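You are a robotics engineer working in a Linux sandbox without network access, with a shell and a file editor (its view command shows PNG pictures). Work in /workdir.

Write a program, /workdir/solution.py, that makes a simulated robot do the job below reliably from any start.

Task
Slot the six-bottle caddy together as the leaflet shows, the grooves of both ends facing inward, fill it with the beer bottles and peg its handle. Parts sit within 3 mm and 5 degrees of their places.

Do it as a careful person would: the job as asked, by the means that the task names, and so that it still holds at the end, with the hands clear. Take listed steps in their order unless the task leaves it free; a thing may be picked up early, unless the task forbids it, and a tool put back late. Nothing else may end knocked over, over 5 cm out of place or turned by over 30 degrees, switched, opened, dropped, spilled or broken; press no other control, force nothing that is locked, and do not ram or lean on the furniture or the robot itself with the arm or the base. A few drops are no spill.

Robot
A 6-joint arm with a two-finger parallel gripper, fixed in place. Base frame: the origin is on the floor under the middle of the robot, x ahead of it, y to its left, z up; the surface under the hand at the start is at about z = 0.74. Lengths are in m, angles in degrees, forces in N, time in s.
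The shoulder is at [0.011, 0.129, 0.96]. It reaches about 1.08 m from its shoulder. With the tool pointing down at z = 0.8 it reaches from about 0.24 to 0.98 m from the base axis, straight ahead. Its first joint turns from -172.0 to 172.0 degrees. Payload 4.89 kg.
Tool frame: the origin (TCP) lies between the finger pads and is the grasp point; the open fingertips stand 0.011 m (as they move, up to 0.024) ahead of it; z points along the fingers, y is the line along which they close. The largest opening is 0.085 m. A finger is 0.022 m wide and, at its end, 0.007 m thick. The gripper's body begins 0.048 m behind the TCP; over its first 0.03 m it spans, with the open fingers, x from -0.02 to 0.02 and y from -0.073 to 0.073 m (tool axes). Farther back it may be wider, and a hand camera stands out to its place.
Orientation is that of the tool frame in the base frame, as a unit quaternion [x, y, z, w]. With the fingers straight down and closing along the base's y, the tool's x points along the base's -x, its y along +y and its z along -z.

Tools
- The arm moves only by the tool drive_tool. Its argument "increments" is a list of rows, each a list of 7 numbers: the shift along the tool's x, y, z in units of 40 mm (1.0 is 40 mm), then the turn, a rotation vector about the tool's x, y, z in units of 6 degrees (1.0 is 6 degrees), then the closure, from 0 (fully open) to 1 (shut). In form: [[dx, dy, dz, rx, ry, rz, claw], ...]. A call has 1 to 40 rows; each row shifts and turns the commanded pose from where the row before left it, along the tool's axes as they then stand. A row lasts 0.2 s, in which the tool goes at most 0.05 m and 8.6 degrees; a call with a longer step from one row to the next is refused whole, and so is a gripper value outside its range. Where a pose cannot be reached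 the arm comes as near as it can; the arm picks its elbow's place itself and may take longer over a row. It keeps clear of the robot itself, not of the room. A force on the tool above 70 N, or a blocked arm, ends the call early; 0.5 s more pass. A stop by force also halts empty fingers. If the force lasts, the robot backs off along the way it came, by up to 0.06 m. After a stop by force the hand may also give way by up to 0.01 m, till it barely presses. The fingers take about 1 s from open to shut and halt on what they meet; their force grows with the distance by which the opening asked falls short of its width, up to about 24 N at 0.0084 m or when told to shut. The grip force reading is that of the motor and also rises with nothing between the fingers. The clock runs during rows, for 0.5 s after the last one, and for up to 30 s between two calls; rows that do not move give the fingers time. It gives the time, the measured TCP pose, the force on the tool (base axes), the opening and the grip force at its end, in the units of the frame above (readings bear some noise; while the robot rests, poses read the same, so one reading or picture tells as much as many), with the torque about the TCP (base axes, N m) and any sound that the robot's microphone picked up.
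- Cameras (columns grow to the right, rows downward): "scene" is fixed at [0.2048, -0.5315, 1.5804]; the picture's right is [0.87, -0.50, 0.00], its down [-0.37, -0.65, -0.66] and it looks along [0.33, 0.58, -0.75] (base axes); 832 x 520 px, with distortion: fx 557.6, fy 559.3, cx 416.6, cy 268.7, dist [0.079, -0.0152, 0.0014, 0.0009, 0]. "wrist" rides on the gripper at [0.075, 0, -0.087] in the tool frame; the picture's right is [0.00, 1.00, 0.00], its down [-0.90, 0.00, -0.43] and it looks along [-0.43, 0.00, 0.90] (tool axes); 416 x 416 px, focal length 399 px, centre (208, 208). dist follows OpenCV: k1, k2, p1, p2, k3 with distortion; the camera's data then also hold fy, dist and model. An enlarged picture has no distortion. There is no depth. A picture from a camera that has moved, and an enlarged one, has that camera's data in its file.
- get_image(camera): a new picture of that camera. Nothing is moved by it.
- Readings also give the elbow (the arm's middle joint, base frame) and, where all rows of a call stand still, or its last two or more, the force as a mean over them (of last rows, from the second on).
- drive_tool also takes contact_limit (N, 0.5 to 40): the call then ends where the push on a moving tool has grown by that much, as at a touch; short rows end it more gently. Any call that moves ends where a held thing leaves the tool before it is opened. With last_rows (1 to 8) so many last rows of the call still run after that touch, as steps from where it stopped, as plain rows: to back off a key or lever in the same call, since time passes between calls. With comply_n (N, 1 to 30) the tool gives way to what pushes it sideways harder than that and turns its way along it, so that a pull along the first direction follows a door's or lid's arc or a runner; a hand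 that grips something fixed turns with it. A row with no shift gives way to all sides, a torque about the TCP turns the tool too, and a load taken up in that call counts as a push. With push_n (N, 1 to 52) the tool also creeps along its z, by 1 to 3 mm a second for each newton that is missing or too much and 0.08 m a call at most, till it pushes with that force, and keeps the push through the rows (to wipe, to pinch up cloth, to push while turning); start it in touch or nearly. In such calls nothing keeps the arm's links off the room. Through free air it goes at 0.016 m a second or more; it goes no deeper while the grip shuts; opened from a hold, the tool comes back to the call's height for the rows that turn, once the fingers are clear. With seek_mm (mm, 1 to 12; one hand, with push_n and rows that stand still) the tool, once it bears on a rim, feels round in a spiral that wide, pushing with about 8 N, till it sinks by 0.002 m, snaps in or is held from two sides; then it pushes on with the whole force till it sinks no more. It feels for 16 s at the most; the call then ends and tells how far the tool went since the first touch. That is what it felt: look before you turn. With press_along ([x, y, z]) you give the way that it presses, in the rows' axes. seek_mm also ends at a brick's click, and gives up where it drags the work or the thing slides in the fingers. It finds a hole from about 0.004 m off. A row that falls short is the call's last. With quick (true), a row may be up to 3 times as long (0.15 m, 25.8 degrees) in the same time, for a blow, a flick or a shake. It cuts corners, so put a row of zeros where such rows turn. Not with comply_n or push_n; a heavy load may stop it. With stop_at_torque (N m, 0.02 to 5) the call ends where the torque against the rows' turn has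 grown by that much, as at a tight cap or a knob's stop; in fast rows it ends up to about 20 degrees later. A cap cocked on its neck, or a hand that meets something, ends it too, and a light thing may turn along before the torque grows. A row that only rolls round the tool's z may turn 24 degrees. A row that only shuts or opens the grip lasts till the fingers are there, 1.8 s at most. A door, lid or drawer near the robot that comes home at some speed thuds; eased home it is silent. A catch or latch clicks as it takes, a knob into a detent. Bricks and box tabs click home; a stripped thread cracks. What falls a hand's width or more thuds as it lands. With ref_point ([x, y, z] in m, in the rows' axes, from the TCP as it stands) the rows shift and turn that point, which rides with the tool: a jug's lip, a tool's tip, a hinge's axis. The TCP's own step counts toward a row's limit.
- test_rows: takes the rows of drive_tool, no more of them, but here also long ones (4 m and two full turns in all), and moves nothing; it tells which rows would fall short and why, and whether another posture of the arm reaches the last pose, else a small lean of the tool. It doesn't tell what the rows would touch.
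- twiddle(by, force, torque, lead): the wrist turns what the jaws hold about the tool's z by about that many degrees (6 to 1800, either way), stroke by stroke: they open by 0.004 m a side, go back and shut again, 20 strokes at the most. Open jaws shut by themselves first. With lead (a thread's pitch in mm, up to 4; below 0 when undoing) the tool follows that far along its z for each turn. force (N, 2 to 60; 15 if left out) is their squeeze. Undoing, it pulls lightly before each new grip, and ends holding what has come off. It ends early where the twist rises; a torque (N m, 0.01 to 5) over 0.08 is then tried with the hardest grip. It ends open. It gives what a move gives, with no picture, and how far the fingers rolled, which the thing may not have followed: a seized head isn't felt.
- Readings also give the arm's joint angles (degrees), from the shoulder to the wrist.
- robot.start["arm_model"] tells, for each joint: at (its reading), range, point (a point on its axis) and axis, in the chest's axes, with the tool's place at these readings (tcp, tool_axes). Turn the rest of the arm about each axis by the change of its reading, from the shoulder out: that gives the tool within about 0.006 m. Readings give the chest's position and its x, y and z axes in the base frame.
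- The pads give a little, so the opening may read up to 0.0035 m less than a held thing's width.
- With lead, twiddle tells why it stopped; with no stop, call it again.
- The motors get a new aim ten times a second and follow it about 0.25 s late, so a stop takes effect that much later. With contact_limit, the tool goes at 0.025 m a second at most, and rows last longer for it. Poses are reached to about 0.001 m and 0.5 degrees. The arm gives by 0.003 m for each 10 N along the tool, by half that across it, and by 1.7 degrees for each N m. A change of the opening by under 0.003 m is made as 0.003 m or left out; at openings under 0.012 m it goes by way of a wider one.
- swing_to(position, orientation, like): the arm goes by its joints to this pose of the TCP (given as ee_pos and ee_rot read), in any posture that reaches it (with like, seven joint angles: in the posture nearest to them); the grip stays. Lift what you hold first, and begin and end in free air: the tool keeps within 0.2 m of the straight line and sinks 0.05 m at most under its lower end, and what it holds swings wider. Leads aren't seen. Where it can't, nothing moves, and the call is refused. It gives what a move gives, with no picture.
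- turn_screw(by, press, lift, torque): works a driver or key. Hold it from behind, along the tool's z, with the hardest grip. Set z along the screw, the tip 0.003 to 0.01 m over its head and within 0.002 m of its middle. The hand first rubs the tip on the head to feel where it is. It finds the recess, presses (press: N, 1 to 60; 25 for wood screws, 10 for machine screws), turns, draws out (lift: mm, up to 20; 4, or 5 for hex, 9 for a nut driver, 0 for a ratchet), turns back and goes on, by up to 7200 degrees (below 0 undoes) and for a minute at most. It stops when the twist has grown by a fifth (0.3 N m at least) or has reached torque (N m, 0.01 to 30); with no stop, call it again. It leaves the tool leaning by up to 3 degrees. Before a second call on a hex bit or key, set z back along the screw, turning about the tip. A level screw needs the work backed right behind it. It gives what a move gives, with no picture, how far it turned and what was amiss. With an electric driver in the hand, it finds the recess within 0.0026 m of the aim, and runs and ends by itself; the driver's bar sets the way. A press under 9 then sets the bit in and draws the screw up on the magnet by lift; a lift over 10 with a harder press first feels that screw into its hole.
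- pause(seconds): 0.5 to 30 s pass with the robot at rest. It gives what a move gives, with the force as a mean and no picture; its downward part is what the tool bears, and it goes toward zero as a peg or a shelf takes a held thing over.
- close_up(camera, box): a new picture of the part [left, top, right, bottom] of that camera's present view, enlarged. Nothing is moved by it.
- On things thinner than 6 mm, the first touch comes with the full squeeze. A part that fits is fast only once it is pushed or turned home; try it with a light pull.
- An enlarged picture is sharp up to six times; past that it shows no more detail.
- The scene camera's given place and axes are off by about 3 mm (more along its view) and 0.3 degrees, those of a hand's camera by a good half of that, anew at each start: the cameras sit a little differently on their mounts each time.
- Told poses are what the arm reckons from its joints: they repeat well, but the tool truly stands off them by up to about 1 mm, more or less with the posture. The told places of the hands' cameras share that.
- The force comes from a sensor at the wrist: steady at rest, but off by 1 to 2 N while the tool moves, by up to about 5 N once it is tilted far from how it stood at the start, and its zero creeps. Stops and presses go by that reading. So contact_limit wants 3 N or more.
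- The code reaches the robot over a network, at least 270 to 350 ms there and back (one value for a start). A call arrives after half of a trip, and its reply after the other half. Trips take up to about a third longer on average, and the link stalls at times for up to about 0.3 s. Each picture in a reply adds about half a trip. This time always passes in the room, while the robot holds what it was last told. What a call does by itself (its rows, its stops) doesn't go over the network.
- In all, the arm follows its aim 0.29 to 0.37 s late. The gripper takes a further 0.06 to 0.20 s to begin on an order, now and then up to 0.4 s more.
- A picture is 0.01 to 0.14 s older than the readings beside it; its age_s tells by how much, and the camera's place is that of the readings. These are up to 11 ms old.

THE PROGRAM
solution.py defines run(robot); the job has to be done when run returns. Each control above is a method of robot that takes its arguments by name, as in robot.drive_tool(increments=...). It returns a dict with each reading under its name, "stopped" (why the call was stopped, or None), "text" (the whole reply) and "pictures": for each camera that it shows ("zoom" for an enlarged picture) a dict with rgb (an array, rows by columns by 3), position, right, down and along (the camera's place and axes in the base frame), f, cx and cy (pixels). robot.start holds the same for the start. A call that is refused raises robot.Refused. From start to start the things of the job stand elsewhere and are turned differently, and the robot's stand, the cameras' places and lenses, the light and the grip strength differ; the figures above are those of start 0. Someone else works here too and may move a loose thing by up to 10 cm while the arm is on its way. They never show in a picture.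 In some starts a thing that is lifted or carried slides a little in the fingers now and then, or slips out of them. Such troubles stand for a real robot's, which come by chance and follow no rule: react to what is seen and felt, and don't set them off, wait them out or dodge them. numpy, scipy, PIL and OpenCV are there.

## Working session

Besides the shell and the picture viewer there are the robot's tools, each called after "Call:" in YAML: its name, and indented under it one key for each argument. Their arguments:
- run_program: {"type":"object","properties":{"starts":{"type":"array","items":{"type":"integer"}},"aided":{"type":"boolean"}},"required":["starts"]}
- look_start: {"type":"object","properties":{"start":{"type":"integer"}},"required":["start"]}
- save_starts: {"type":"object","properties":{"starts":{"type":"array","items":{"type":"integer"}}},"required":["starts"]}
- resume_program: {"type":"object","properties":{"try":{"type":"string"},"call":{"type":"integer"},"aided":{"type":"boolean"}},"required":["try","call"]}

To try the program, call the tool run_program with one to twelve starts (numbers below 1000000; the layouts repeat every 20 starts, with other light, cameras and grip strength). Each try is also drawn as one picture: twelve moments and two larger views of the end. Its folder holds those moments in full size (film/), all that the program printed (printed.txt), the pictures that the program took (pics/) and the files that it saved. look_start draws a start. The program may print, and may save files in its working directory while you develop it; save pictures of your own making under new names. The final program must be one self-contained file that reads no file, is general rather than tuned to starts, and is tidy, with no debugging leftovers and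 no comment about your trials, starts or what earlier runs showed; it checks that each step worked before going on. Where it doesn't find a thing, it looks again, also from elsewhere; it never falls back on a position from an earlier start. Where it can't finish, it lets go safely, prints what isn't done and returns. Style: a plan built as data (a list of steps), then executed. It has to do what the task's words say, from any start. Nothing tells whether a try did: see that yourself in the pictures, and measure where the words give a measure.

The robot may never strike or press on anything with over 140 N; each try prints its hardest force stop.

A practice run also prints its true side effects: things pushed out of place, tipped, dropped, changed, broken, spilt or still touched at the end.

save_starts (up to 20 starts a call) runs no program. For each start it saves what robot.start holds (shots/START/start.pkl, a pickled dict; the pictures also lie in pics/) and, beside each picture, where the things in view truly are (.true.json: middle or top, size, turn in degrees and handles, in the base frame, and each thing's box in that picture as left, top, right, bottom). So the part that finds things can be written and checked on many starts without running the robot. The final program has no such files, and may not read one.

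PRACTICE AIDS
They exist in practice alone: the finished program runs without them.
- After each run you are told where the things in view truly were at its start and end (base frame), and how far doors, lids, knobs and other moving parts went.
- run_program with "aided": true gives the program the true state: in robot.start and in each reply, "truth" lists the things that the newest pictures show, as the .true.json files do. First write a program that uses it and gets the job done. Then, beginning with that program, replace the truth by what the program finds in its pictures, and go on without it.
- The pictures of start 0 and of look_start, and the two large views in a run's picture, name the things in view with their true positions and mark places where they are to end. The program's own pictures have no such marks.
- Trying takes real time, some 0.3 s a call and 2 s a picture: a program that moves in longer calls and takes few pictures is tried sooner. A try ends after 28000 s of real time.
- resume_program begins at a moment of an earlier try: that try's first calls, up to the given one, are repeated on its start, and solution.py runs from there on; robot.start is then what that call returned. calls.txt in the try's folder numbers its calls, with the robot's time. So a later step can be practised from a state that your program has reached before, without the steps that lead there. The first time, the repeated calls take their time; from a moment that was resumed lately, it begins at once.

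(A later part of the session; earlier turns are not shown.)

```bash
cd /workdir; wc -l src/*.py; cat src/a_*.py src/b_*.py; df -h /workdir | tail -1; ls runs
```

```text
   73 src/a_geometry.py
  211 src/b_shapes.py
  297 src/c_vision.py
  156 src/d_arm.py
  101 src/e_room.py
   78 src/f_parts.py
  320 src/g1_site.py
  385 src/g2_job.py
   53 src/h_plan.py
 1674 total
"""Builds the six-bottle caddy, fills it and pegs its handle.

Lengths are in mm and angles in degrees; a pose is a 4 x 4 matrix.
"""
from copy import copy
from dataclasses import dataclass
from functools import lru_cache
from itertools import islice, product

import cv2
import numpy as np
from numpy.linalg import inv as inverse
from scipy.spatial import ConvexHull
from scipy.spatial.transform import Rotation


# ---------------------------------------------------------------- poses

def pose(x=0.0, y=0.0, z=0.0, yaw=0.0):
    return motion([x, y, z, 0, 0, yaw])


def motion(v):
    """The pose of a shift v[:3] and a rotation vector v[3:]."""
    T = np.eye(4)
    T[:3, :3] = cv2.Rodrigues(np.radians(np.array(v[3:6], float)))[0]
    T[:3, 3] = v[:3]
    return T


def vector(T):
    return np.r_[T[:3, 3], Rotation.from_matrix(T[:3, :3]).as_rotvec(degrees=True)]


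def apply(T, points):
    return np.asarray(points, float) @ T[:3, :3].T + T[:3, 3]


def shifted(T, shift):
    moved = T.copy()
    moved[:3, 3] += shift
    return moved


def along(T, x=0.0, y=0.0, z=0.0):
    """T shifted along its own axes."""
    return T @ pose(x, y, z)


def heading(T):
    return np.degrees(np.arctan2(T[1, 0], T[0, 0]))


def levelled(T):
    return pose(*T[:3, 3], heading(T))


def about_frame(frame, v):
    """The motion v, given in that frame, as one in the base frame."""
    return frame @ motion(v) @ inverse(frame)


def unit(v):
    return v / np.linalg.norm(v, axis=-1, keepdims=True)


def first(pair):
    return pair[0]


UP = np.array([0.0, 0.0, 1.0])


# ---------------------------------------------------------------- shapes

ROUNDING = 1.2


class Shape:
    """Straight edges and round sections about z to look for, and convex solids that block and hide.

    An edge is its two end points and, on a box, the normals of its two faces scaled by their widths.
    """

    def __init__(self):
        self.edges, self.tubes, self.solids = [], [], []
        self.skin = np.zeros((0, 3))

    def line(self, *points):
        self.edges += [np.array([a, b, (0, 0, 0), (0, 0, 0)], float) for a, b in zip(points, points[1:])]
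        return self

    def loop(self, *points):
        return self.line(*points, points[0])

    def rim(self, xs, ys, z):
        return self.loop((xs[0], ys[0], z), (xs[1], ys[0], z), (xs[1], ys[1], z), (xs[0], ys[1], z))

    def ring(self, radius, z, x=0.0, y=0.0):
        return self.loop(*(circle(radius * 1.005, z, 24) + [x, y, 0]))

    def solid(self, points):
        hull = ConvexHull(points)
        self.solids.append(np.unique(hull.equations.round(6), axis=0))
        sides = hull.points[np.concatenate([hull.simplices[:, pair] for pair in ([0, 1], [1, 2], [2, 0])])]
        skin = np.concatenate([self.skin, hull.points, spaced(sides, 7.0)[0]])
        self.skin = skin[np.unique(np.floor(skin / 6), axis=0, return_index=True)[1]]
        return self

    def block(self, xs, ys, zs):
        return self.solid(list(product(xs, ys, zs)))

    def box(self, xs, ys, zs):
        """A block with its twelve edges."""
        spans = np.array([xs, ys, zs], float)
        sizes = np.diff(spans)[:, 0]
        for (run, a, b), i, j in product(((0, 1, 2), (1, 2, 0), (2, 0, 1)), (0, 1), (0, 1)):
            edge = np.zeros((4, 3))
            edge[:2, run], edge[:2, a], edge[:2, b] = spans[run], spans[a, i], spans[b, j]
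            edge[2, a], edge[3, b] = (2 * i - 1) * sizes[b], (2 * j - 1) * sizes[a]
            self.edges.append(edge)
        return self.block(xs, ys, zs)

    def tube(self, low, high, outlined=True):
        """A round section between two (radius, z) pairs."""
        if outlined:
            self.tubes.append((low, high))
        return self.solid(np.concatenate([circle(*low, 12), circle(*high, 12)]))

    def add(self, other, T):
        self.edges += [np.r_[apply(T, edge[:2]), edge[2:] @ T[:3, :3].T] for edge in other.edges]
        self.solids += [planes @ inverse(T) for planes in other.solids]
        self.skin = np.concatenate([self.skin, apply(T, other.skin)])
        return self

    def outline(self, spacing, eye):
        """Points, with tangents, along the edges and the round sections' outlines as seen from eye.

        A box's edges are rounded; those that lie within its outline count only between two well-seen faces.
        """
        edges = np.reshape(self.edges, (-1, 4, 3))
        plain = ~edges[:, 2].any(1)
        ends, faces = edges[~plain, :2], edges[~plain, 2:]
        widths = np.einsum("efk,ek->ef", faces, unit(eye - ends.mean(1)))
        outer = widths.prod(1) < 0
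        shares = np.where(outer[:, None], np.abs(widths / np.linalg.norm(faces, axis=2))[:, ::-1], 1)
        inset = ROUNDING * np.einsum("ef,efk->ek", 1 - unit(shares), unit(faces))
        edges = [*edges[plain, :2], *(ends - inset[:, None])[outer | (widths.min(1) > 9)]]
        for low, high in self.tubes:
            slope = (high[0] - low[0]) / (high[1] - low[1])
            share = (low[0] + slope * (eye[2] - low[1])) / max(np.hypot(*eye[:2]), 1e-6)
            if abs(share) < 0.9:
                for a in np.arctan2(eye[1], eye[0]) + np.arccos(share) * np.array([-1, 1]):
                    edges.append(np.array([(r * np.cos(a), r * np.sin(a), z) for r, z in (low, high)]))
        return spaced(np.array(edges), spacing)


def spaced(edges, spacing):
    """Points along the edges, their tangents, and how many points share the edge of each."""
    spans = edges[:, 1] - edges[:, 0]
    counts = np.maximum(1, (np.linalg.norm(spans, axis=1) / spacing).astype(int))
    index = np.repeat(np.arange(len(edges)), counts)
    share = (np.arange(len(index)) - np.repeat(np.cumsum(counts) - counts, counts) + 0.5) / counts[index]
    return edges[index, 0] + share[:, None] * spans[index], unit(spans)[index], counts[index]


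def circle(radius, z, count):
    turn = np.arange(count) * 2 * np.pi / count
    return np.column_stack([radius * np.cos(turn), radius * np.sin(turn), np.full(count, z)])


def about(half, middle=0.0):
    return middle - half, middle + half


TABLE_Z, FLOOR_Z, TRAY_Z = 740.0, 758.0, 760.0
END_X, GROOVE_Y, NOTCH_X, PEG_X = 102.3, 65.75, 33.6, 116.3
TENON, SHOULDER, HOLE_Z, END_TOP = 15.0, 90.0, 178.0, 203.0
HANDLE_HALF, HANDLE_HEIGHT = 130.3, 19.6


def floor_shape():
    """Origin: the middle of the top face; x runs from end to end."""
    shape = Shape().rim(about(123.1), about(85), 0).block(about(123), about(85), (-18, 0))
    for x in (-END_X, END_X):
        shape.rim(about(6.2, x), about(45.3), 0)
    return shape.rim(about(93.5), about(4.85), 0)


def end_shape():
    """Origin: where the tenon meets the board; the grooves face +x."""
    shape, t = Shape(), 5.8
    half = [(56, SHOULDER), (25, 165.7), (25, 191.8), (14.8, END_TOP)]
    profile = half + [(-y, z) for y, z in half[::-1]]
    for x in (-t, t):
        shape.line(*[(x, y, z) for y, z in profile])
        shape.loop(*[(x, y * 8.05, HOLE_Z + z * 10.7) for y, z in ((-1, -1), (1, -1), (1, 1), (-1, 1))])
    for side in (-1, 1):
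        near, far = side * (GROOVE_Y - 3.55), side * (GROOVE_Y + 3.55)
        top = [(-t, side * 56), (-t, side * 79), (t, side * 79), (t, far), (0.5, far), (0.5, near), (t, near),
               (t, side * 56)]
        shape.line(*[(x, y, SHOULDER) for x, y in top])
        for x, y in top[1:4] + top[6:7]:
            shape.line((x, y, 0), (x, y, SHOULDER))
        shape.line((-t, side * 14.8, END_TOP), (t, side * 14.8, END_TOP))
    shape.block(about(t), about(79), (0, SHOULDER)).block(about(t), about(45), (-TENON, 0))
    shape.solid([(x, y, z) for x in (-t, t) for y, z in profile[:2] + profile[-2:]])
    return shape.solid([(x, y, z) for x in (-t, t) for y, z in profile[1:-1]])


def slat_shape():
    """Origin: the middle of the top edge; its rounding shows as a line just short of each end."""
    shape = Shape().box(about(100.4), about(2.85), (-28, 0))
    for x in about(99.5):
        shape.line((x, -2.2, 0), (x, 2.2, 0))
    return shape


def long_divider_shape():
    """Origin: the middle of the top edge; the notches open upward."""
    shape, ys = Shape().box(about(92.7), about(4.35), (-66, 0)), about(4.35)
    for x in (*about(5.3, -NOTCH_X), *about(5.3, NOTCH_X)):
        shape.line((x, ys[0], -30), (x, ys[0], 0), (x, ys[1], 0), (x, ys[1], -30))
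    return shape


def handle_shape():
    """Origin: the middle of the top face."""
    shape = Shape().box(about(HANDLE_HALF), about(7.3), (-HANDLE_HEIGHT, 0))
    return shape.ring(4.05, 0, -PEG_X).ring(4.05, 0, PEG_X)


def bottle_shape():
    """Origin: the middle of the cap's top."""
    shape = Shape().ring(12.9, 0).ring(26.5, -163.5).tube((14.6, -6), (12.8, 0), False)
    profile = [(26.4, -166), (26.4, -85), (23.4, -67), (15.2, -48), (13.2, -33), (11.5, -6)]
    for low, high in zip(profile, profile[1:]):
        shape.tube(low, high)
    return shape


def peg_shape():
    """Origin: the middle of the head's top."""
    shape = Shape().ring(5.1, 0).tube((6.5, -1.5), (5.1, 0), False)
    return shape.tube((6.5, -28), (6.5, -1.5)).tube((3.5, -43.5), (3.5, -28))


FLOOR, END, SLAT, LONG_DIVIDER = floor_shape(), end_shape(), slat_shape(), long_divider_shape()
HANDLE, BOTTLE, PEG = handle_shape(), bottle_shape(), peg_shape()
SHORT_DIVIDER = Shape().box(about(61.1), about(4.35), (-60, 0))
TRAY = Shape().box(about(154), about(144), (TABLE_Z - TRAY_Z, 0))
TABLE = Shape().block((330, 1500), about(1200), (-40, 0))


def fingertip(opening):
    """How far the fingertips stand ahead of the TCP."""
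    return float(np.interp(opening, [0, 15, 30, 45, 60, 85], [24, 23.8, 22.8, 21, 18.2, 11]))


@lru_cache(maxsize=None)
def fingers(opening, margin=0.0):
    """The fingers and their links in the tool frame."""
    shape, gap, tip = Shape(), opening / 2 - margin / 2, fingertip(opening) + margin
    wide, back = np.interp(opening, [10, 40, 85], [64, 68, 69]), np.interp(opening, [10, 40, 85], [-64, -72, -87])
    finger = [(gap, tip), (gap + 7.5 + margin, tip), (gap + 13 + margin, tip - 14), (gap + 13 + margin, tip - 40),
              (gap, tip - 40)]
    inner = [(gap, tip - 37), (gap + 17, tip - 37), (gap + 17, tip - 48), (20, -80), (6, -80), (6, -58)]
    outer = [(gap + 15, tip - 37), (gap + 33, tip - 41), (gap + 34, tip - 47), (wide, back + 3), (wide, back - 7),
             (30, -95), (gap + 10, tip - 50)]
    for side, (half, profile) in product((-1, 1), ((11, finger), (19.5, inner), (14, outer))):
        shape.solid([(x, side * y, z) for x in about(half + margin) for y, z in profile])
    return shape


def palm_shape():
    """The gripper's body with its camera, in the tool frame."""
    shape = Shape().block(about(20), about(42), (-85, -48)).tube((40, -200), (40, -76), False)
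    shape.block((-59, -35), about(22), (-122, -78)).block((30, 85), about(7), (-130, -98))
    return shape.block((58, 103), about(15), (-118, -73))


PALM = palm_shape()


/dev/vda        252G   12G   71G  14% /
030_start40
030_start42
030_start44
030_start53
031_start42
031_start44
031_start60
031_start61
031_start62
031_start63
031_start64
031_start65
031_start66
031_start67
031_start71
031_start73
```

```bash
cd /workdir; cat src/c_*.py
```

```text
# ---------------------------------------------------------------- pictures

class View:
    """One picture with the pose that the robot tells for its camera."""

    def __init__(self, picture):
        self.rgb = np.asarray(picture["rgb"])
        self.f, self.centre = picture["f"], np.array([picture["cx"], picture["cy"]])
        axes = np.column_stack([picture[k] for k in ("right", "down", "along")])
        self.told = np.eye(4)
        self.told[:3, :3] = Rotation.from_matrix(axes).as_matrix()
        self.told[:3, 3] = np.array(picture["position"]) * 1000
        self.camera, self.tool, self.subject, self.blockers = self.told, None, None, []
        self.size = np.array(self.rgb.shape[1::-1])
        self.tone = cv2.GaussianBlur(np.sqrt(self.rgb.astype(np.float32) + 8), (0, 0), 0.7)
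        self.layers = [self.tone]

    def since(self, earlier):
        """This view without the edges that an earlier picture of the same place has too."""
        view = copy(self)
        view.layers = [self.tone] + ([self.tone - earlier.tone] if earlier else [])
        return view

    def pixels(self, local):
        return self.centre + self.f * local[..., :2] / np.maximum(local[..., 2:], 1.0)

    def project(self, points):
        return self.pixels(apply(inverse(self.camera), points))

    def inside(self, pixels, margin=4):
        return np.all((pixels > margin) & (pixels < self.size - margin), axis=-1)

    def sample(self, pixels, image=None):
        """The picture's values on a 2-d grid of pixels."""
        grid = (pixels - 0.5).astype(np.float32)
        return cv2.remap(self.tone if image is None else image, grid[..., 0], grid[..., 1],
                         cv2.INTER_LINEAR, borderMode=cv2.BORDER_REPLICATE)


def hidden(points, eye, bodies, margin):
    """Which points lie behind one of the bodies, (shape, pose) pairs, seen from eye, by more than the margin."""
    result = np.zeros(len(points), bool)
    for shape, T in bodies:
        inv = inverse(T)
        start, ray = apply(inv, points), apply(inv, eye) - apply(inv, points)
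        for planes in shape.solids:
            depth = start @ planes[:, :3].T + planes[:, 3] + margin
            rate = ray @ planes[:, :3].T
            cut = -depth / np.where(np.abs(rate) < 1e-9, 1e-9, rate)
            enter = np.where(rate < 0, cut, 0).max(1)
            leave = np.where(rate >= 0, cut, 1).min(1)
            result |= np.maximum(enter, 0) < np.minimum(leave, 1)
    return result


def visible_edges(view, shape, T, blockers, spacing=5):
    """The edge points that the view shows, with their pixels, pixel normals, mm per pixel, weights and tangents."""
    local = inverse(view.camera) @ T
    scale = max(np.linalg.norm(local[:3, 3]), 150.0) / view.f
    points, tangents, counts = shape.outline(spacing * scale, inverse(local)[:3, 3])
    seen = apply(local, points)
    pixels = view.pixels(seen)
    along = view.pixels(apply(local, points + tangents)) - pixels
    scales = seen[:, 2] / view.f
    weights = 0.5 / np.sqrt(np.maximum(counts, 3)) / ((0.12 + 3e-4 * seen[:, 2]) ** 2 + (0.35 * scales) ** 2)
    keep = view.inside(pixels) & (seen[:, 2] > 20) & (np.linalg.norm(along, axis=1) * scales > 0.25)
    for bodies, margin in (([(shape, T)], 1.1), ([*blockers, *view.blockers], 0.2)):
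        keep[keep] = ~hidden(apply(T, points[keep]), view.camera[:3, 3], bodies, margin)
    normals = unit(along[keep])[:, ::-1] * [-1, 1]
    return points[keep], pixels[keep], normals, scales[keep], weights[keep], tangents[keep]


def find_edges(view, pixels, normals, reach):
    """The offset along each normal of the likeliest picture edge within reach, and its strength."""
    step = max(0.5, reach.max() / 40)
    count = int(np.ceil((reach.max() + 2) / step))
    offsets = np.arange(-count, count + 1) * step
    tangents = np.column_stack([normals[:, 1], -normals[:, 0]])
    line = pixels[:, None] + offsets[None, :, None] * normals[:, None]
    profiles = np.mean([[view.sample(line + s * tangents[:, None], layer) for layer in view.layers]
                        for s in (-3, -1.5, 0, 1.5, 3)], axis=0)
    slope = np.linalg.norm(profiles[:, :, 2:] - profiles[:, :, :-2], axis=3).min(0) / (2 * step)
    left, mid, right = slope[:, :-2], slope[:, 1:-1], slope[:, 2:]
    offsets = offsets[2:-2]
    near = np.exp(-1.5 * (offsets / reach[:, None]) ** 2) * (np.abs(offsets) <= reach[:, None])
    score = np.where((mid >= left) & (mid > right), np.sqrt(mid) * near, 0)
    rows, best = np.arange(len(pixels)), score.argmax(1)
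    a, b, c = left[rows, best], mid[rows, best], right[rows, best]
    fine = np.clip(0.5 * (a - c) / np.minimum(a - 2 * b + c, -1e-6), -0.5, 0.5)
    return offsets[best] + fine * step, np.where(score[rows, best] > 0, b, 0)


@dataclass
class Fit:
    """Fitted values and how sure they are; for each sighting, the edge points in view and those that agree."""
    values: np.ndarray
    spread: np.ndarray
    shown: np.ndarray
    agreed: np.ndarray
    pose: np.ndarray = None

    def support(self, which=slice(None)):
        return self.agreed[which].sum() / (self.shown[which].sum() + 3)

    def merit(self):
        return self.agreed.sum() * self.support()


def adjust(sightings, blockers, sigmas, reaches):
    """Finds the values that lay model edges on picture edges.

    A sighting is (view, shape, place); place(values) is the shape's pose as that view sees it.
    sigmas tell how far each value may be from zero, reaches how far (mm) each round looks.
    """
    sigmas = np.array(sigmas, float)
    free = np.flatnonzero(sigmas > 0)
    values, spread = np.zeros(len(sigmas)), sigmas.copy()
    for reach in reaches:
        found = []
        for k, (view, shape, place) in enumerate(sightings):
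            fellows = [(s, at(values)) for v, s, at in sightings if v.rgb is view.rgb and at is not place]
            points, pixels, normals, scales, weights, _ = visible_edges(view, shape, place(values), [*blockers, *fellows])
            if len(points):
                offsets, strength = find_edges(view, pixels, normals, np.maximum(reach / scales, 1.5))
                goal = (pixels * normals).sum(1) + offsets
                found.append((view, place, points, normals, goal, scales, weights, strength, np.full(len(goal), k)))
        if not found:
            return Fit(values, spread, np.zeros(len(sightings)), np.zeros(len(sightings)))

        def misses(v):
            return np.concatenate([((view.project(apply(place(v), points)) * normals).sum(1) - goal) * scales
                                   for view, place, points, normals, goal, scales, *_ in found])

        scales, weights, strength, owner = (np.concatenate([f[k] for f in found]) for k in (5, 6, 7, 8))
        trust = np.clip((strength - 0.04) / 0.2, 0, 1)
        noise = np.hypot(0.15, 0.35 * scales)
        miss = misses(values)
        slopes = np.column_stack([(misses(values + 0.01 * np.eye(len(values))[k]) - miss) / 0.01 for k in free])
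        change = np.zeros(len(free))
        for width in (1.0, 0.6, 0.4, 0.3, 0.3, 0.3):
            rest = miss + slopes @ change
            weight = weights * trust / (1 + (rest / np.maximum(width * reach, noise)) ** 2) ** 2
            normal = slopes.T @ (slopes * weight[:, None]) + np.diag(sigmas[free] ** -2)
            change = -np.linalg.solve(normal, slopes.T @ (weight * miss) + values[free] / sigmas[free] ** 2)
        values[free] += change
    spread[free] = np.sqrt(np.diag(np.linalg.inv(normal)))
    agree = (np.abs(miss + slopes @ change) < np.hypot(0.5, 0.8 * scales)) * np.clip(2 * trust, 0, 1)
    return Fit(values, spread, *(np.bincount(owner, w, len(sightings)) for w in (np.ones(len(owner)), agree)))


NEAR, WIDE = (3.5, 2.5, 1.5, 1, 0.8), (8, 5, 3, 2, 1.2, 0.8)
FLAT = (6, 6, 0.5, 0, 0, 3)


def fit_pose(views, shape, guess, sigmas, blockers=(), reaches=NEAR, pivot=None):
    """The pose near guess at which the shape matches the views; sigmas are in the pivot's axes, or in level ones."""
    def place(values):
        return about_frame(levelled(guess) if pivot is None else pivot, values) @ guess

    fit = adjust([(view, shape, place) for view in views], blockers, sigmas, reaches)
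    fit.pose = place(fit.values)
    return fit


def edge_directions(layers, blur):
    """How strongly and in which direction edges run that all layers have, as doubled-angle vectors."""
    slopes = np.array([[cv2.Sobel(layer, -1, k, 1 - k, scale=0.125) for k in (0, 1)] for layer in layers])
    (xx, xy), (_, yy) = np.einsum("aijk,bijk->abij", slopes[0], slopes[0])
    energy = (slopes ** 2).sum((1, 4)).min(0)
    weight = energy / (energy + 0.06) / (xx + yy + 1e-6)
    return cv2.GaussianBlur(np.dstack([(yy - xx) * weight, -2 * xy * weight]), (0, 0), blur)


def apart(shape, poses, distance, count):
    """The first few of the poses that lie well apart."""
    chosen = []
    for T in poses:
        if len(chosen) < count and all(travel(shape, T, other) > distance for other in chosen):
            chosen.append(T)
    return chosen


def scour(views, shape, guess, spans, sigmas, blockers=(), pivot=None):
    """Fits of the shape at the likeliest poses within those spans of guess, which are taken like the sigmas."""
    pivot, rng, models = levelled(guess) if pivot is None else pivot, np.random.default_rng(0), []
    for view in views:
        points, _, _, scales, _, tangents = visible_edges(view, shape, guess, blockers, 8)
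        if len(points):
            field = edge_directions(view.layers, 1.1 / scales.mean())
            models.append((view, np.stack([points, points + tangents]), field))
    tries = np.zeros((1, 6))
    for share in (1, 0.15, 0.05):
        jitter = rng.uniform(-share, share, (6000, 6)) * spans
        tries = np.r_[tries, np.clip(rng.choice(tries, len(jitter)) + jitter, -np.array(spans), spans)]
        turns, moves = Rotation.from_rotvec(np.radians(tries[:, 3:])), np.tile(np.eye(4), (len(tries), 1, 1))
        moves[:, :3, :3], moves[:, :3, 3] = turns.as_matrix(), turns.apply(tries[:, :3])
        poses, scores = pivot @ moves @ inverse(pivot) @ guess, np.zeros(len(tries))
        for view, points, field in models:
            local = inverse(view.camera) @ poses
            here, ahead = view.pixels(points[:, None] @ local[:, :3, :3].transpose(0, 2, 1) + local[:, None, :3, 3])
            angle = 2 * np.arctan2(*np.moveaxis(ahead - here, 2, 0))
            scores += (view.sample(here, field) * np.dstack([np.cos(angle), np.sin(angle)])).sum((1, 2))
        order = np.argsort(-scores)[:150]
        tries = tries[order]
    return [fit_pose(views, shape, T, sigmas, blockers, NEAR[1:], pivot) for T in apart(shape, poses[order], 2, 4)]


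def likeliest(*arguments):
    return max(scour(*arguments), key=Fit.merit)


def edge_field(view, xs, ys, z, cell):
    """The edge directions on the level z, on a grid."""
    fine = [(v[:, None] + np.array([-1, 1]) * cell / 4).ravel().astype(np.float32) for v in (xs, ys)]
    to_camera = inverse(view.camera).astype(np.float32)
    pixels = view.pixels(fine[0][:, None, None] * to_camera[:3, 0] + fine[1][None, :, None] * to_camera[:3, 1]
                         + z * to_camera[:3, 2] + to_camera[:3, 3])
    field = edge_directions([view.sample(pixels, layer) for layer in view.layers], 1.2) * view.inside(pixels)[..., None]
    return cv2.resize(field, (len(ys), len(xs)), interpolation=cv2.INTER_AREA)


def search(views, shape, stances, xs, ys, cell, count):
    """The poses, out of the stances moved anywhere within xs and ys, at which the views best show the shape."""
    pad = int(max(np.abs(apply(T, shape.skin)[:, :2]).max() for T in stances) / cell) + 2
    grid = [np.arange(low - pad * cell, high + (pad + 1) * cell, cell) for low, high in (xs, ys)]
    rows, columns = (len(g) - 2 * pad for g in grid)
    middle = np.array([np.mean(xs), np.mean(ys), 0])
    fields, found = {}, []
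    for stance in stances:
        score, T = np.zeros((rows, columns), np.float32), shifted(stance, middle)
        for view in views:
            eye = view.camera[:3, 3]
            points, tangents, _ = shape.outline(2.5 * cell, apply(inverse(T), eye))
            chosen = np.linspace(0, len(points) - 1, min(len(points), 160)).astype(int)
            points, tangents = apply(T, points[chosen]), tangents[chosen] @ T[:3, :3].T
            keep = ~hidden(points, eye, [(shape, T)], 1.1)
            for point, tangent in zip(points[keep], tangents[keep]):
                level = round(point[2] / cell) * cell
                if (view, level) not in fields:
                    fields[view, level] = cv2.split(edge_field(view, *grid, level, cell))
                slant = (point - eye) / (point[2] - eye[2])
                i, j = np.clip(np.round((point - middle + slant * (level - point[2]))[:2] / cell).astype(int) + pad,
                               0, 2 * pad)
                angle = 2 * np.arctan2(*(tangent - slant * tangent[2])[1::-1])
                for field, share in zip(fields[view, level], (np.cos(angle), np.sin(angle))):
                    cv2.scaleAdd(field[i:i + rows, j:j + columns], share, score, score)
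        peaks = np.argwhere(score == cv2.dilate(score, np.ones((7, 7))))
        for i, j in peaks[np.argsort(-score[tuple(peaks.T)])[:count]]:
            found.append((score[i, j], shifted(stance, [grid[0][i + pad], grid[1][j + pad], 0])))
    return apart(shape, [T for _, T in sorted(found, key=first, reverse=True)], 4 * cell, count)


def travel(shape, A, B):
    """The farthest that any point of the shape lies apart between two poses."""
    return np.linalg.norm(apply(A, shape.skin) - apply(B, shape.skin), axis=1).max()


def spot(views, shape, stances, xs, ys, cell, blockers=(), count=3):
    """Yields fits of the shape at the likeliest places within xs and ys, the likeliest first."""
    for T in search(views, shape, stances, xs, ys, cell, count):
        finer = [pose(yaw=turn) @ shifted(T, -T[:3, 3] * [1, 1, 0]) for turn in range(-3, 4)]
        T, = search(views, shape, finer, about(3 * cell, T[0, 3]), about(3 * cell, T[1, 3]), 2, 1)
        yield fit_pose(views, shape, T, FLAT, blockers)


def reddish(view, distance):
    """The pixels of narrow things, about that far away, that are redder than what surrounds them."""
    red = cv2.GaussianBlur(np.log(view.tone[..., 0] / view.tone[..., 1]), (0, 0), 0.5 * view.f / distance)
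    wide, narrow = (cv2.getStructuringElement(cv2.MORPH_ELLIPSE, (int(mm * view.f / distance) | 1,) * 2) for mm in (22, 4))
    return cv2.morphologyEx(np.uint8(cv2.morphologyEx(red, cv2.MORPH_TOPHAT, wide) > 0.075), cv2.MORPH_OPEN, narrow)


def rays(view, pixels):
    return unit(np.c_[(pixels - view.centre) / view.f, np.ones(len(pixels))]) @ view.camera[:3, :3].T


def overlap(view, mask, shape, T):
    """How well the shape at T and the mask's pixels round it cover each other, from 0 to 1."""
    eye, outline = view.camera[:3, 3], view.project(apply(T, shape.skin))
    margin = 0.3 * np.ptp(outline, axis=0).max()
    pixels = np.mgrid[0:1:40j, 0:1:40j].reshape(2, -1).T * (np.ptp(outline, axis=0) + 2 * margin) + outline.min(0) - margin
    covered = hidden(eye + 2000 * rays(view, pixels), eye, [(shape, T)], 0)
    marked = (view.sample(pixels[None], mask)[0] > 0) & view.inside(pixels)
    return (covered & marked).sum() / (covered | marked).sum()


def spot_reddish(view, shape, stances, possible):
    """The possible poses, out of the stances moved anywhere, of a small reddish shape; the likeliest first."""
    eye, found = view.camera[:3, 3], []
    distance = (stances[0][2, 3] - eye[2]) / view.camera[2, 2]
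    mask, middles = reddish(view, distance), [apply(T, shape.skin).mean(0) for T in stances]
    _, _, stats, centres = cv2.connectedComponentsWithStats(mask)
    areas = stats[:, cv2.CC_STAT_AREA] * (distance / view.f) ** 2
    for ray in rays(view, centres + 0.5)[(areas > 70) & (areas < 900)]:
        poses = (shifted(T, eye + ray * (middle[2] - eye[2]) / ray[2] - middle) for T, middle in zip(stances, middles))
        found += sorted(((overlap(view, mask, shape, T), T) for T in poses if possible(T)), key=first)[-1:]
    return [T for score, T in sorted(found, key=first, reverse=True) if score > 0.45]
```

```bash
cd /workdir; cat src/d_*.py src/e_*.py src/f_*.py
```

```text
# ---------------------------------------------------------------- the arm

DOWN = np.diag([-1.0, 1.0, -1.0, 1.0])
MOUNT = np.array([[0, -0.9027, -0.4303, 75.0], [1, 0, 0, 0], [0, -0.4303, 0.9027, -87.4], [0, 0, 0, 1]])
BASE = np.array([60.0, 0.0, 960.0])
UPPER_ARM, FOREARM, WRIST_SIDE, WRIST_STEP, HAND_LENGTH = 425.0, 392.0, 134.0, 99.8, 242.0
LINK_RADIUS, FULL_OPENING, SENSOR_BACK = 55.0, 85.0, 142.0


def tool_pose(position, yaw=0.0, lean=0.0):
    """Fingers down, closing along the yawed y, the camera at -x; a lean above zero points them away from it."""
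    return pose(*position, yaw) @ DOWN @ motion([0, 0, 0, 0, -lean, 0])


def wrist_axes(position, pointing):
    """The wrist's place from the base, the axis of the shoulder and that of the middle wrist joint."""
    wrist = position - HAND_LENGTH * pointing - BASE
    swing = np.arctan2(wrist[1], wrist[0]) - np.arcsin(min(1.0, WRIST_SIDE / np.hypot(*wrist[:2])))
    across = np.array([-np.sin(swing), np.cos(swing), 0])
    return wrist, across, unit(np.cross(pointing, across))


def roll(T):
    """The last joint's angle."""
    middle = wrist_axes(T[:3, 3], T[:3, 2])[2]
    return np.degrees(np.arctan2(middle @ T[:3, 1], -middle @ T[:3, 0]))


def rolled(position, pointing, angle):
    """The tool pose with the last joint at that angle."""
    T, x = pose(*position), -wrist_axes(position, pointing)[2]
    T[:3, :3] = np.column_stack([x, np.cross(pointing, x), pointing])
    return T @ pose(yaw=angle)


def skeleton(T):
    """The corners of the arm from the shoulder to the hand; None where the pose is out of easy reach."""
    wrist, across, middle = wrist_axes(T[:3, 3], T[:3, 2])
    tip, ahead = wrist - WRIST_STEP * middle, np.cross(across, UP)
    span = np.hypot(tip @ ahead, tip[2])
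    if not 230 < span < 806 or tip @ ahead < 90 or abs(roll(T)) > 168 or abs(across @ T[:3, 2]) > 0.9:
        return None
    rise = np.arctan2(tip[2], tip @ ahead) + np.arccos((UPPER_ARM ** 2 + span ** 2 - FOREARM ** 2) / (2 * UPPER_ARM * span))
    elbow, side = UPPER_ARM * (np.cos(rise) * ahead + np.sin(rise) * UP), WRIST_SIDE * across
    return BASE + np.array([side, elbow + side, elbow, tip - side, tip, wrist, wrist + 60 * T[:3, 2]])


def robot_bodies(T, opening):
    """The whole robot as it hides things from a camera that stands apart."""
    links, corners = Shape(), skeleton(T)
    if corners is not None:
        ball = unit(np.array([way for way in product((-1, 0, 1), repeat=3) if any(way)]))
        for a, b, radius in zip(corners, corners[1:], (60, 60, 48, 48, 46, 44)):
            hull = ConvexHull(np.concatenate([a + radius * ball, b + radius * ball]))
            links.solids.append(np.unique(hull.equations.round(6), axis=0))
    return [(fingers(round(opening), 2.0), T), (PALM, T), (links, np.eye(4))]


def between(A, B, step=40.0, turn=7.0):
    """Evenly spaced poses after A up to B."""
    change = vector(inverse(A) @ B)
    count = max(1, int(np.ceil(max(np.linalg.norm(change[:3]) / step, np.linalg.norm(change[3:]) / turn))))
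    return [A @ motion(change * k / count) for k in range(1, count + 1)]


def arc(A, B):
    """Poses after A up to B that swing round the base and keep the last joint within its range."""
    def state(T):
        out = T[:3, 3] - BASE
        return np.r_[np.hypot(*out[:2]), np.arctan2(out[1], out[0]), out[2], roll(T), T[:3, 2]]

    a, b = state(A), state(B)
    count = int(np.linalg.norm((b - a) / [30, 30 / a[0], 30, 6, 0.1, 0.1, 0.1])) + 1
    states = (a + (b - a) * k / count for k in range(1, count))
    return [rolled(BASE + [s[0] * np.cos(s[1]), s[0] * np.sin(s[1]), s[2]], unit(s[4:]), s[3]) for s in states] + [B]


class Arm:
    """Moves the tool and takes pictures; poses are in the frame in which the hand camera is placed."""

    def __init__(self, robot):
        self.robot, self.reply = robot, {}
        self.pose, self.offset = np.eye(4), np.zeros(3)
        self.hand_fix, self.scene_fix = np.eye(4), np.eye(4)
        self.asked = FULL_OPENING
        self.scene = robot.start["pictures"]["scene"]
        self.note(robot.start)
        self.hand_view(robot.start["pictures"]["wrist"], 1.0)

    def note(self, reply):
        self.pose = self.pose.copy()
        if list(reply["ee_rot"]) != list(self.reply.get("ee_rot", ())):
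            self.pose[:3, :3] = Rotation.from_quat(reply["ee_rot"]).as_matrix()
        self.pose[:3, 3] = np.array(reply["ee_pos"]) * 1000 + self.offset
        self.force = np.array(reply["contact_force"])
        self.torque = reply["wrist_torque"] + np.cross(self.pose[:3, 2] * SENSOR_BACK / 1000, self.force)
        self.width, self.reply = reply["width"] * 1000, reply

    def drive(self, path, **options):
        """Runs the tool through the poses of path, one row each; tells why it stopped early, if it did."""
        claw = float(np.clip(1 - self.asked / FULL_OPENING, 0, 1))
        rows = [[*map(float, vector(inverse(a) @ b) / [40, 40, 40, 6, 6, 6]), claw]
                for a, b in zip([self.pose] + path, path)]
        for k in range(0, len(rows), 40):
            self.note(self.robot.drive_tool(increments=rows[k:k + 40], **options))
            if self.reply["stopped"]:
                break
        return self.reply["stopped"]

    def move(self, target, step=10.0, **options):
        return self.drive(between(self.pose, target, step, step / 4), **options)

    def shift(self, offset, step=10.0, **options):
        return self.move(shifted(self.pose, offset), step, **options)

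    def pads(self):
        """The level frame between the pads, about whose y a held part can turn."""
        return levelled(along(self.pose, z=14))

    def grip(self, opening):
        self.asked = opening
        self.drive([self.pose])

    def hand_view(self, picture, gain=0.2):
        view = View(picture)
        view.camera, view.tool = view.told @ self.hand_fix, view.told @ inverse(MOUNT)
        view.blockers = [(fingers(round(self.width), 2.0), view.tool)]
        self.offset += gain * (view.tool[:3, 3] - np.array(self.reply["ee_pos"]) * 1000 - self.offset)
        self.pose = view.tool
        return view

    def zoom(self, camera, pixels, size, least):
        """An enlarged picture of the box round the pixels, in a picture of that size."""
        low, high = pixels.min(0), pixels.max(0)
        sides = np.clip((high - low) * 1.1, least, size).astype(int)
        corner = np.clip((low + high - sides) / 2, 0, size - sides).astype(int)
        return self.robot.close_up(camera=camera, box=[*map(int, corner), *map(int, corner + sides)])["pictures"]["zoom"]

    def look(self, points=None, least=110):
        """A picture from the hand camera, enlarged round the points if there are any."""
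        if points is None:
            return self.hand_view(self.robot.get_image(camera="wrist")["pictures"]["wrist"])
        local = apply(inverse(self.pose @ MOUNT @ self.hand_fix), points)
        pixels = np.clip(208 + 399.2 * local[:, :2] / np.maximum(local[:, 2:], 1), 0, 416)
        return self.hand_view(self.zoom("wrist", pixels, np.array([416, 416]), least))

    def look_from_afar(self, points):
        """An enlarged picture of the points from the scene camera."""
        whole = View(self.scene)
        whole.camera = self.scene_fix @ whole.told
        view = View(self.zoom("scene", whole.project(points), whole.size, 80))
        view.camera, view.blockers = self.scene_fix @ view.told, robot_bodies(self.pose, self.width)
        view.subject = points
        return view


# ---------------------------------------------------------------- routes

CRUISE_Z = 1010.0


@dataclass(eq=False)
class Thing:
    shape: Shape
    pose: np.ndarray
    kind: object = None
    home: tuple = None       # its tray and its place there
    base: object = None      # the tray or the caddy's floor that it now sits on
    seat: np.ndarray = None  # its place on the floor, once it is built in


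class Room:
    """What stands where, and ways for the hand through it; a load is a thing with its pose in the tool frame."""

    def __init__(self):
        self.things = [Thing(TABLE, pose(z=TABLE_Z))]

    def add(self, *fields):
        self.things.append(Thing(*fields))
        return self.things[-1]

    def bodies(self, *but):
        return [(thing.shape, thing.pose) for thing in self.things if thing not in but]

    def gaps(self, poses, opening, load=None, but=(), most=40.0):
        """For each tool pose, how far robot and load stay from everything; below zero in touch or out of reach."""
        skin = np.concatenate([PALM.skin, fingers(round(opening)).skin]
                              + ([apply(load[1], load[0].shape.skin)] if load else []))
        bodies = [(shape, inverse(T), apply(T, shape.skin))
                  for shape, T in self.bodies(*but, *(load or ())[:1])]
        lows, highs = (np.array([pick(points, axis=0) for _, _, points in bodies]) for pick in (np.min, np.max))
        result = np.full(len(poses), most)
        for k, T in enumerate(poses):
            corners = skeleton(T)
            if corners is None:
                result[k] = -1000
                continue
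            links = spaced(np.stack([corners[2:-1], corners[3:]], 1), 30.0)[0]
            for points, radius in ((apply(T, skin), 0), (links, LINK_RADIUS)):
                reach = most + radius
                for b in np.flatnonzero(np.all((lows < points.max(0) + reach) & (highs > points.min(0) - reach), 1)):
                    near = points[np.all((points > lows[b] - reach) & (points < highs[b] + reach), 1)]
                    local = apply(bodies[b][1], near).T
                    for planes in bodies[b][0].solids if len(near) else ():
                        result[k] = min(result[k], (planes[:, :3] @ local + planes[:, 3:]).max(0).min() - radius)
        return result

    def route(self, start, goal, opening, load=None):
        """Rows from start to goal, high above the table where the reach allows, and slower close to things."""
        ends = self.gaps([start, goal], opening, load)
        if ends[1] < 0:
            return None
        for stops in self.detours(start, goal, load):
            path = [start]
            for stop in stops + [goal]:
                path += arc(path[-1], stop) if travel(PALM, path[-1], stop) > 0.01 else []
            if any(skeleton(T) is None for T in path[1:]):
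                continue
            gaps = self.gaps(path, opening, load)
            aside = np.array([[np.hypot(*(T - end)[:2, 3]) + abs(roll(T) - roll(end)) for end in (start, goal)]
                              for T in path])
            if np.all(gaps >= np.minimum(15, (np.minimum(ends - 1, 1.5) + 0.3 * aside).min(1))):
                steps = np.clip(np.minimum(gaps[:-1], gaps[1:]), 8, 40)
                return [T for a, b, step in zip(path, path[1:], steps) for T in between(a, b, step, step / 5)] + [goal]
        return None

    def detours(self, start, goal, load):
        """Lists of stops between start and goal, the plainest first."""
        if travel(PALM, start, goal) < 100:
            yield []
        skin = np.concatenate([fingers(0).skin] + ([apply(load[1], load[0].shape.skin)] if load else []))
        hang = max(T[2, 3] - apply(T, skin)[:, 2].min() for T in (start, goal))
        lowest = max(start[2, 3], goal[2, 3])
        heights = [*np.arange(CRUISE_Z + hang, lowest, -30), lowest]
        for height, inward in product(heights, (0, 100, 200)):
            up, down = (raised(T, height) for T in (start, goal))
            yield [up, drawn_in(up, height, inward), drawn_in(down, height, inward), down]


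def raised(T, height):
    """T lifted toward that height as far as the arm reaches."""
    for z in np.arange(height, T[2, 3], -10):
        if skeleton(lifted := shifted(T, UP * (z - T[2, 3]))) is not None:
            return lifted
    return T


def drawn_in(T, height, least):
    """T at that height, drawn toward the base by least or as much more as the arm needs."""
    inward = unit((BASE - T[:3, 3]) * [1, 1, 0])
    for way in range(least, 400, 10):
        moved = rolled(T[:3, 3] + inward * way + UP * (height - T[2, 3]), T[:3, 2], roll(T))
        if skeleton(moved) is not None:
            return moved
    return T


# ---------------------------------------------------------------- the parts

@dataclass(eq=False)
class Kind:
    """How one kind of part is handled."""
    name: str
    shape: Shape
    width: float      # between the pads
    opening: float    # of the fingers as they come and go
    grips: list       # tool poses in the part's frame, the best first
    turns: tuple      # turns about z that leave the part the same
    lift: float       # takes it clear of its tray
    tips: np.ndarray  # its leading corners
    push: float       # seats it, in N

    def turned(self, T):
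        return [T @ pose(yaw=turn) for turn in self.turns]

    def is_round(self):
        return self.turns is ROUND

    def rests(self):
        """The poses, on the level z = 0, in which a stray part can still be taken."""
        poses = [pose(yaw=a) for a in range(0, 360 // len(self.turns), 8)]
        if self.is_round():
            poses = [np.eye(4)] + [pose(yaw=a) @ LYING for a in range(0, 360, 15)]
        return [shifted(T, -UP * apply(T, self.shape.skin)[:, 2].min()) for T in poses]


def grips(x, depth, leans, yaws=(0,)):
    """Tool poses with the fingertips that deep below the part's origin."""
    return [along(tool_pose([x, 0, -depth], yaw, lean), z=-fingertip(10)) for lean in leans for yaw in yaws]


def corner_grips(leans):
    """Tool poses that take a lying peg's head with the pads' lowest corners, leaning so far once it is upright."""
    return [along(tool_pose([5, 0, -7], 0, lean), x=11, z=-fingertip(10)) for lean in leans]


def corners(xs, ys, z):
    return np.array(list(product(xs, ys, [z])), float)


LYING = motion([0, 0, 0, 0, 90, 0])
ROUND, LEANS = tuple(range(0, 360, 30)), (0, -15, 15, -28, 28)
ENDS = Kind("end", END, 12, 34, grips(0, 42 - END_TOP, (*LEANS, -40, 40), (90, -90)), (0,), 26,
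            corners([0], about(45), -TENON), 10)
MAPLE, RED = (Kind(name, SLAT, 6, 22, grips(-28, 15, LEANS), (0, 180), 16, corners(about(100), [0], -28), 5)
              for name in ("maple slat", "red slat"))
LONG = Kind("long divider", LONG_DIVIDER, 9, 26, grips(15, 24, LEANS), (0, 180), 16, corners(about(93), [0], -66), 8)
SHORT = Kind("short divider", SHORT_DIVIDER, 9, 18, grips(20, 12, (-25,)) + grips(-20, 12, (25,)), (0, 180), 16,
             corners(about(40), [0], -60), 5)
BOTTLES = Kind("bottle", BOTTLE, 26.5, 48, grips(0, 22, LEANS), ROUND, 14, corners([0], [0], -166), 8)
HANDLES = Kind("handle", HANDLE, 14.6, 26, grips(-22, 15, (25, 12, 0)) + grips(-22, 15, (0, -15), (180,)), (0, 180), 20,
               corners([HANDLE_HALF], [0], -HANDLE_HEIGHT / 2), 0)
PEGS = Kind("peg", PEG, 13, 28, grips(0, 10, (0,)) + corner_grips((45, 55, 35, 65)), ROUND, 26,
            corners([0], [0], -43.5), 12)
SECOND_HOLDS = grips(HANDLE_HALF - 65, 15, (0, -15, 15), (180,)) + grips(HANDLE_HALF - 65, 15, (15, 0))
SIDE_HOLDS = [along(tool_pose([5, 0, -22], 0, lean), x=-11, z=-fingertip(10)) @ pose(yaw=turn)
              for lean in (92, 105, 120) for turn in (0, 180)]

# What each tray holds, in the frame of the middle of its top.
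BOARD_TRAY = ([(MAPLE, pose(41, y, 19)) for y in range(-102, 69, 34)]
              + [(LONG, pose(-138, 0, 57, 90)), (SHORT, pose(-94, -73, 51, 90)), (SHORT, pose(-94, 73, 51, 90)),
                 (ENDS, pose(59, 118, 0, -90))])
BOTTLE_TRAY = ([(BOTTLES, pose(x, y, 160)) for y in (18, -58) for x in (-101, -1, 99)]
               + [(PEGS, pose(x, 78, 28)) for x in (-51, 49)]
               + [(HANDLES, pose(-1, 121, 29)), (ENDS, pose(59, -126, 0, 90))])


def assembly(members):
    """One shape out of (shape, pose) pairs."""
    whole = Shape()
    for shape, T in members:
        whole.add(shape, T)
    return whole
```

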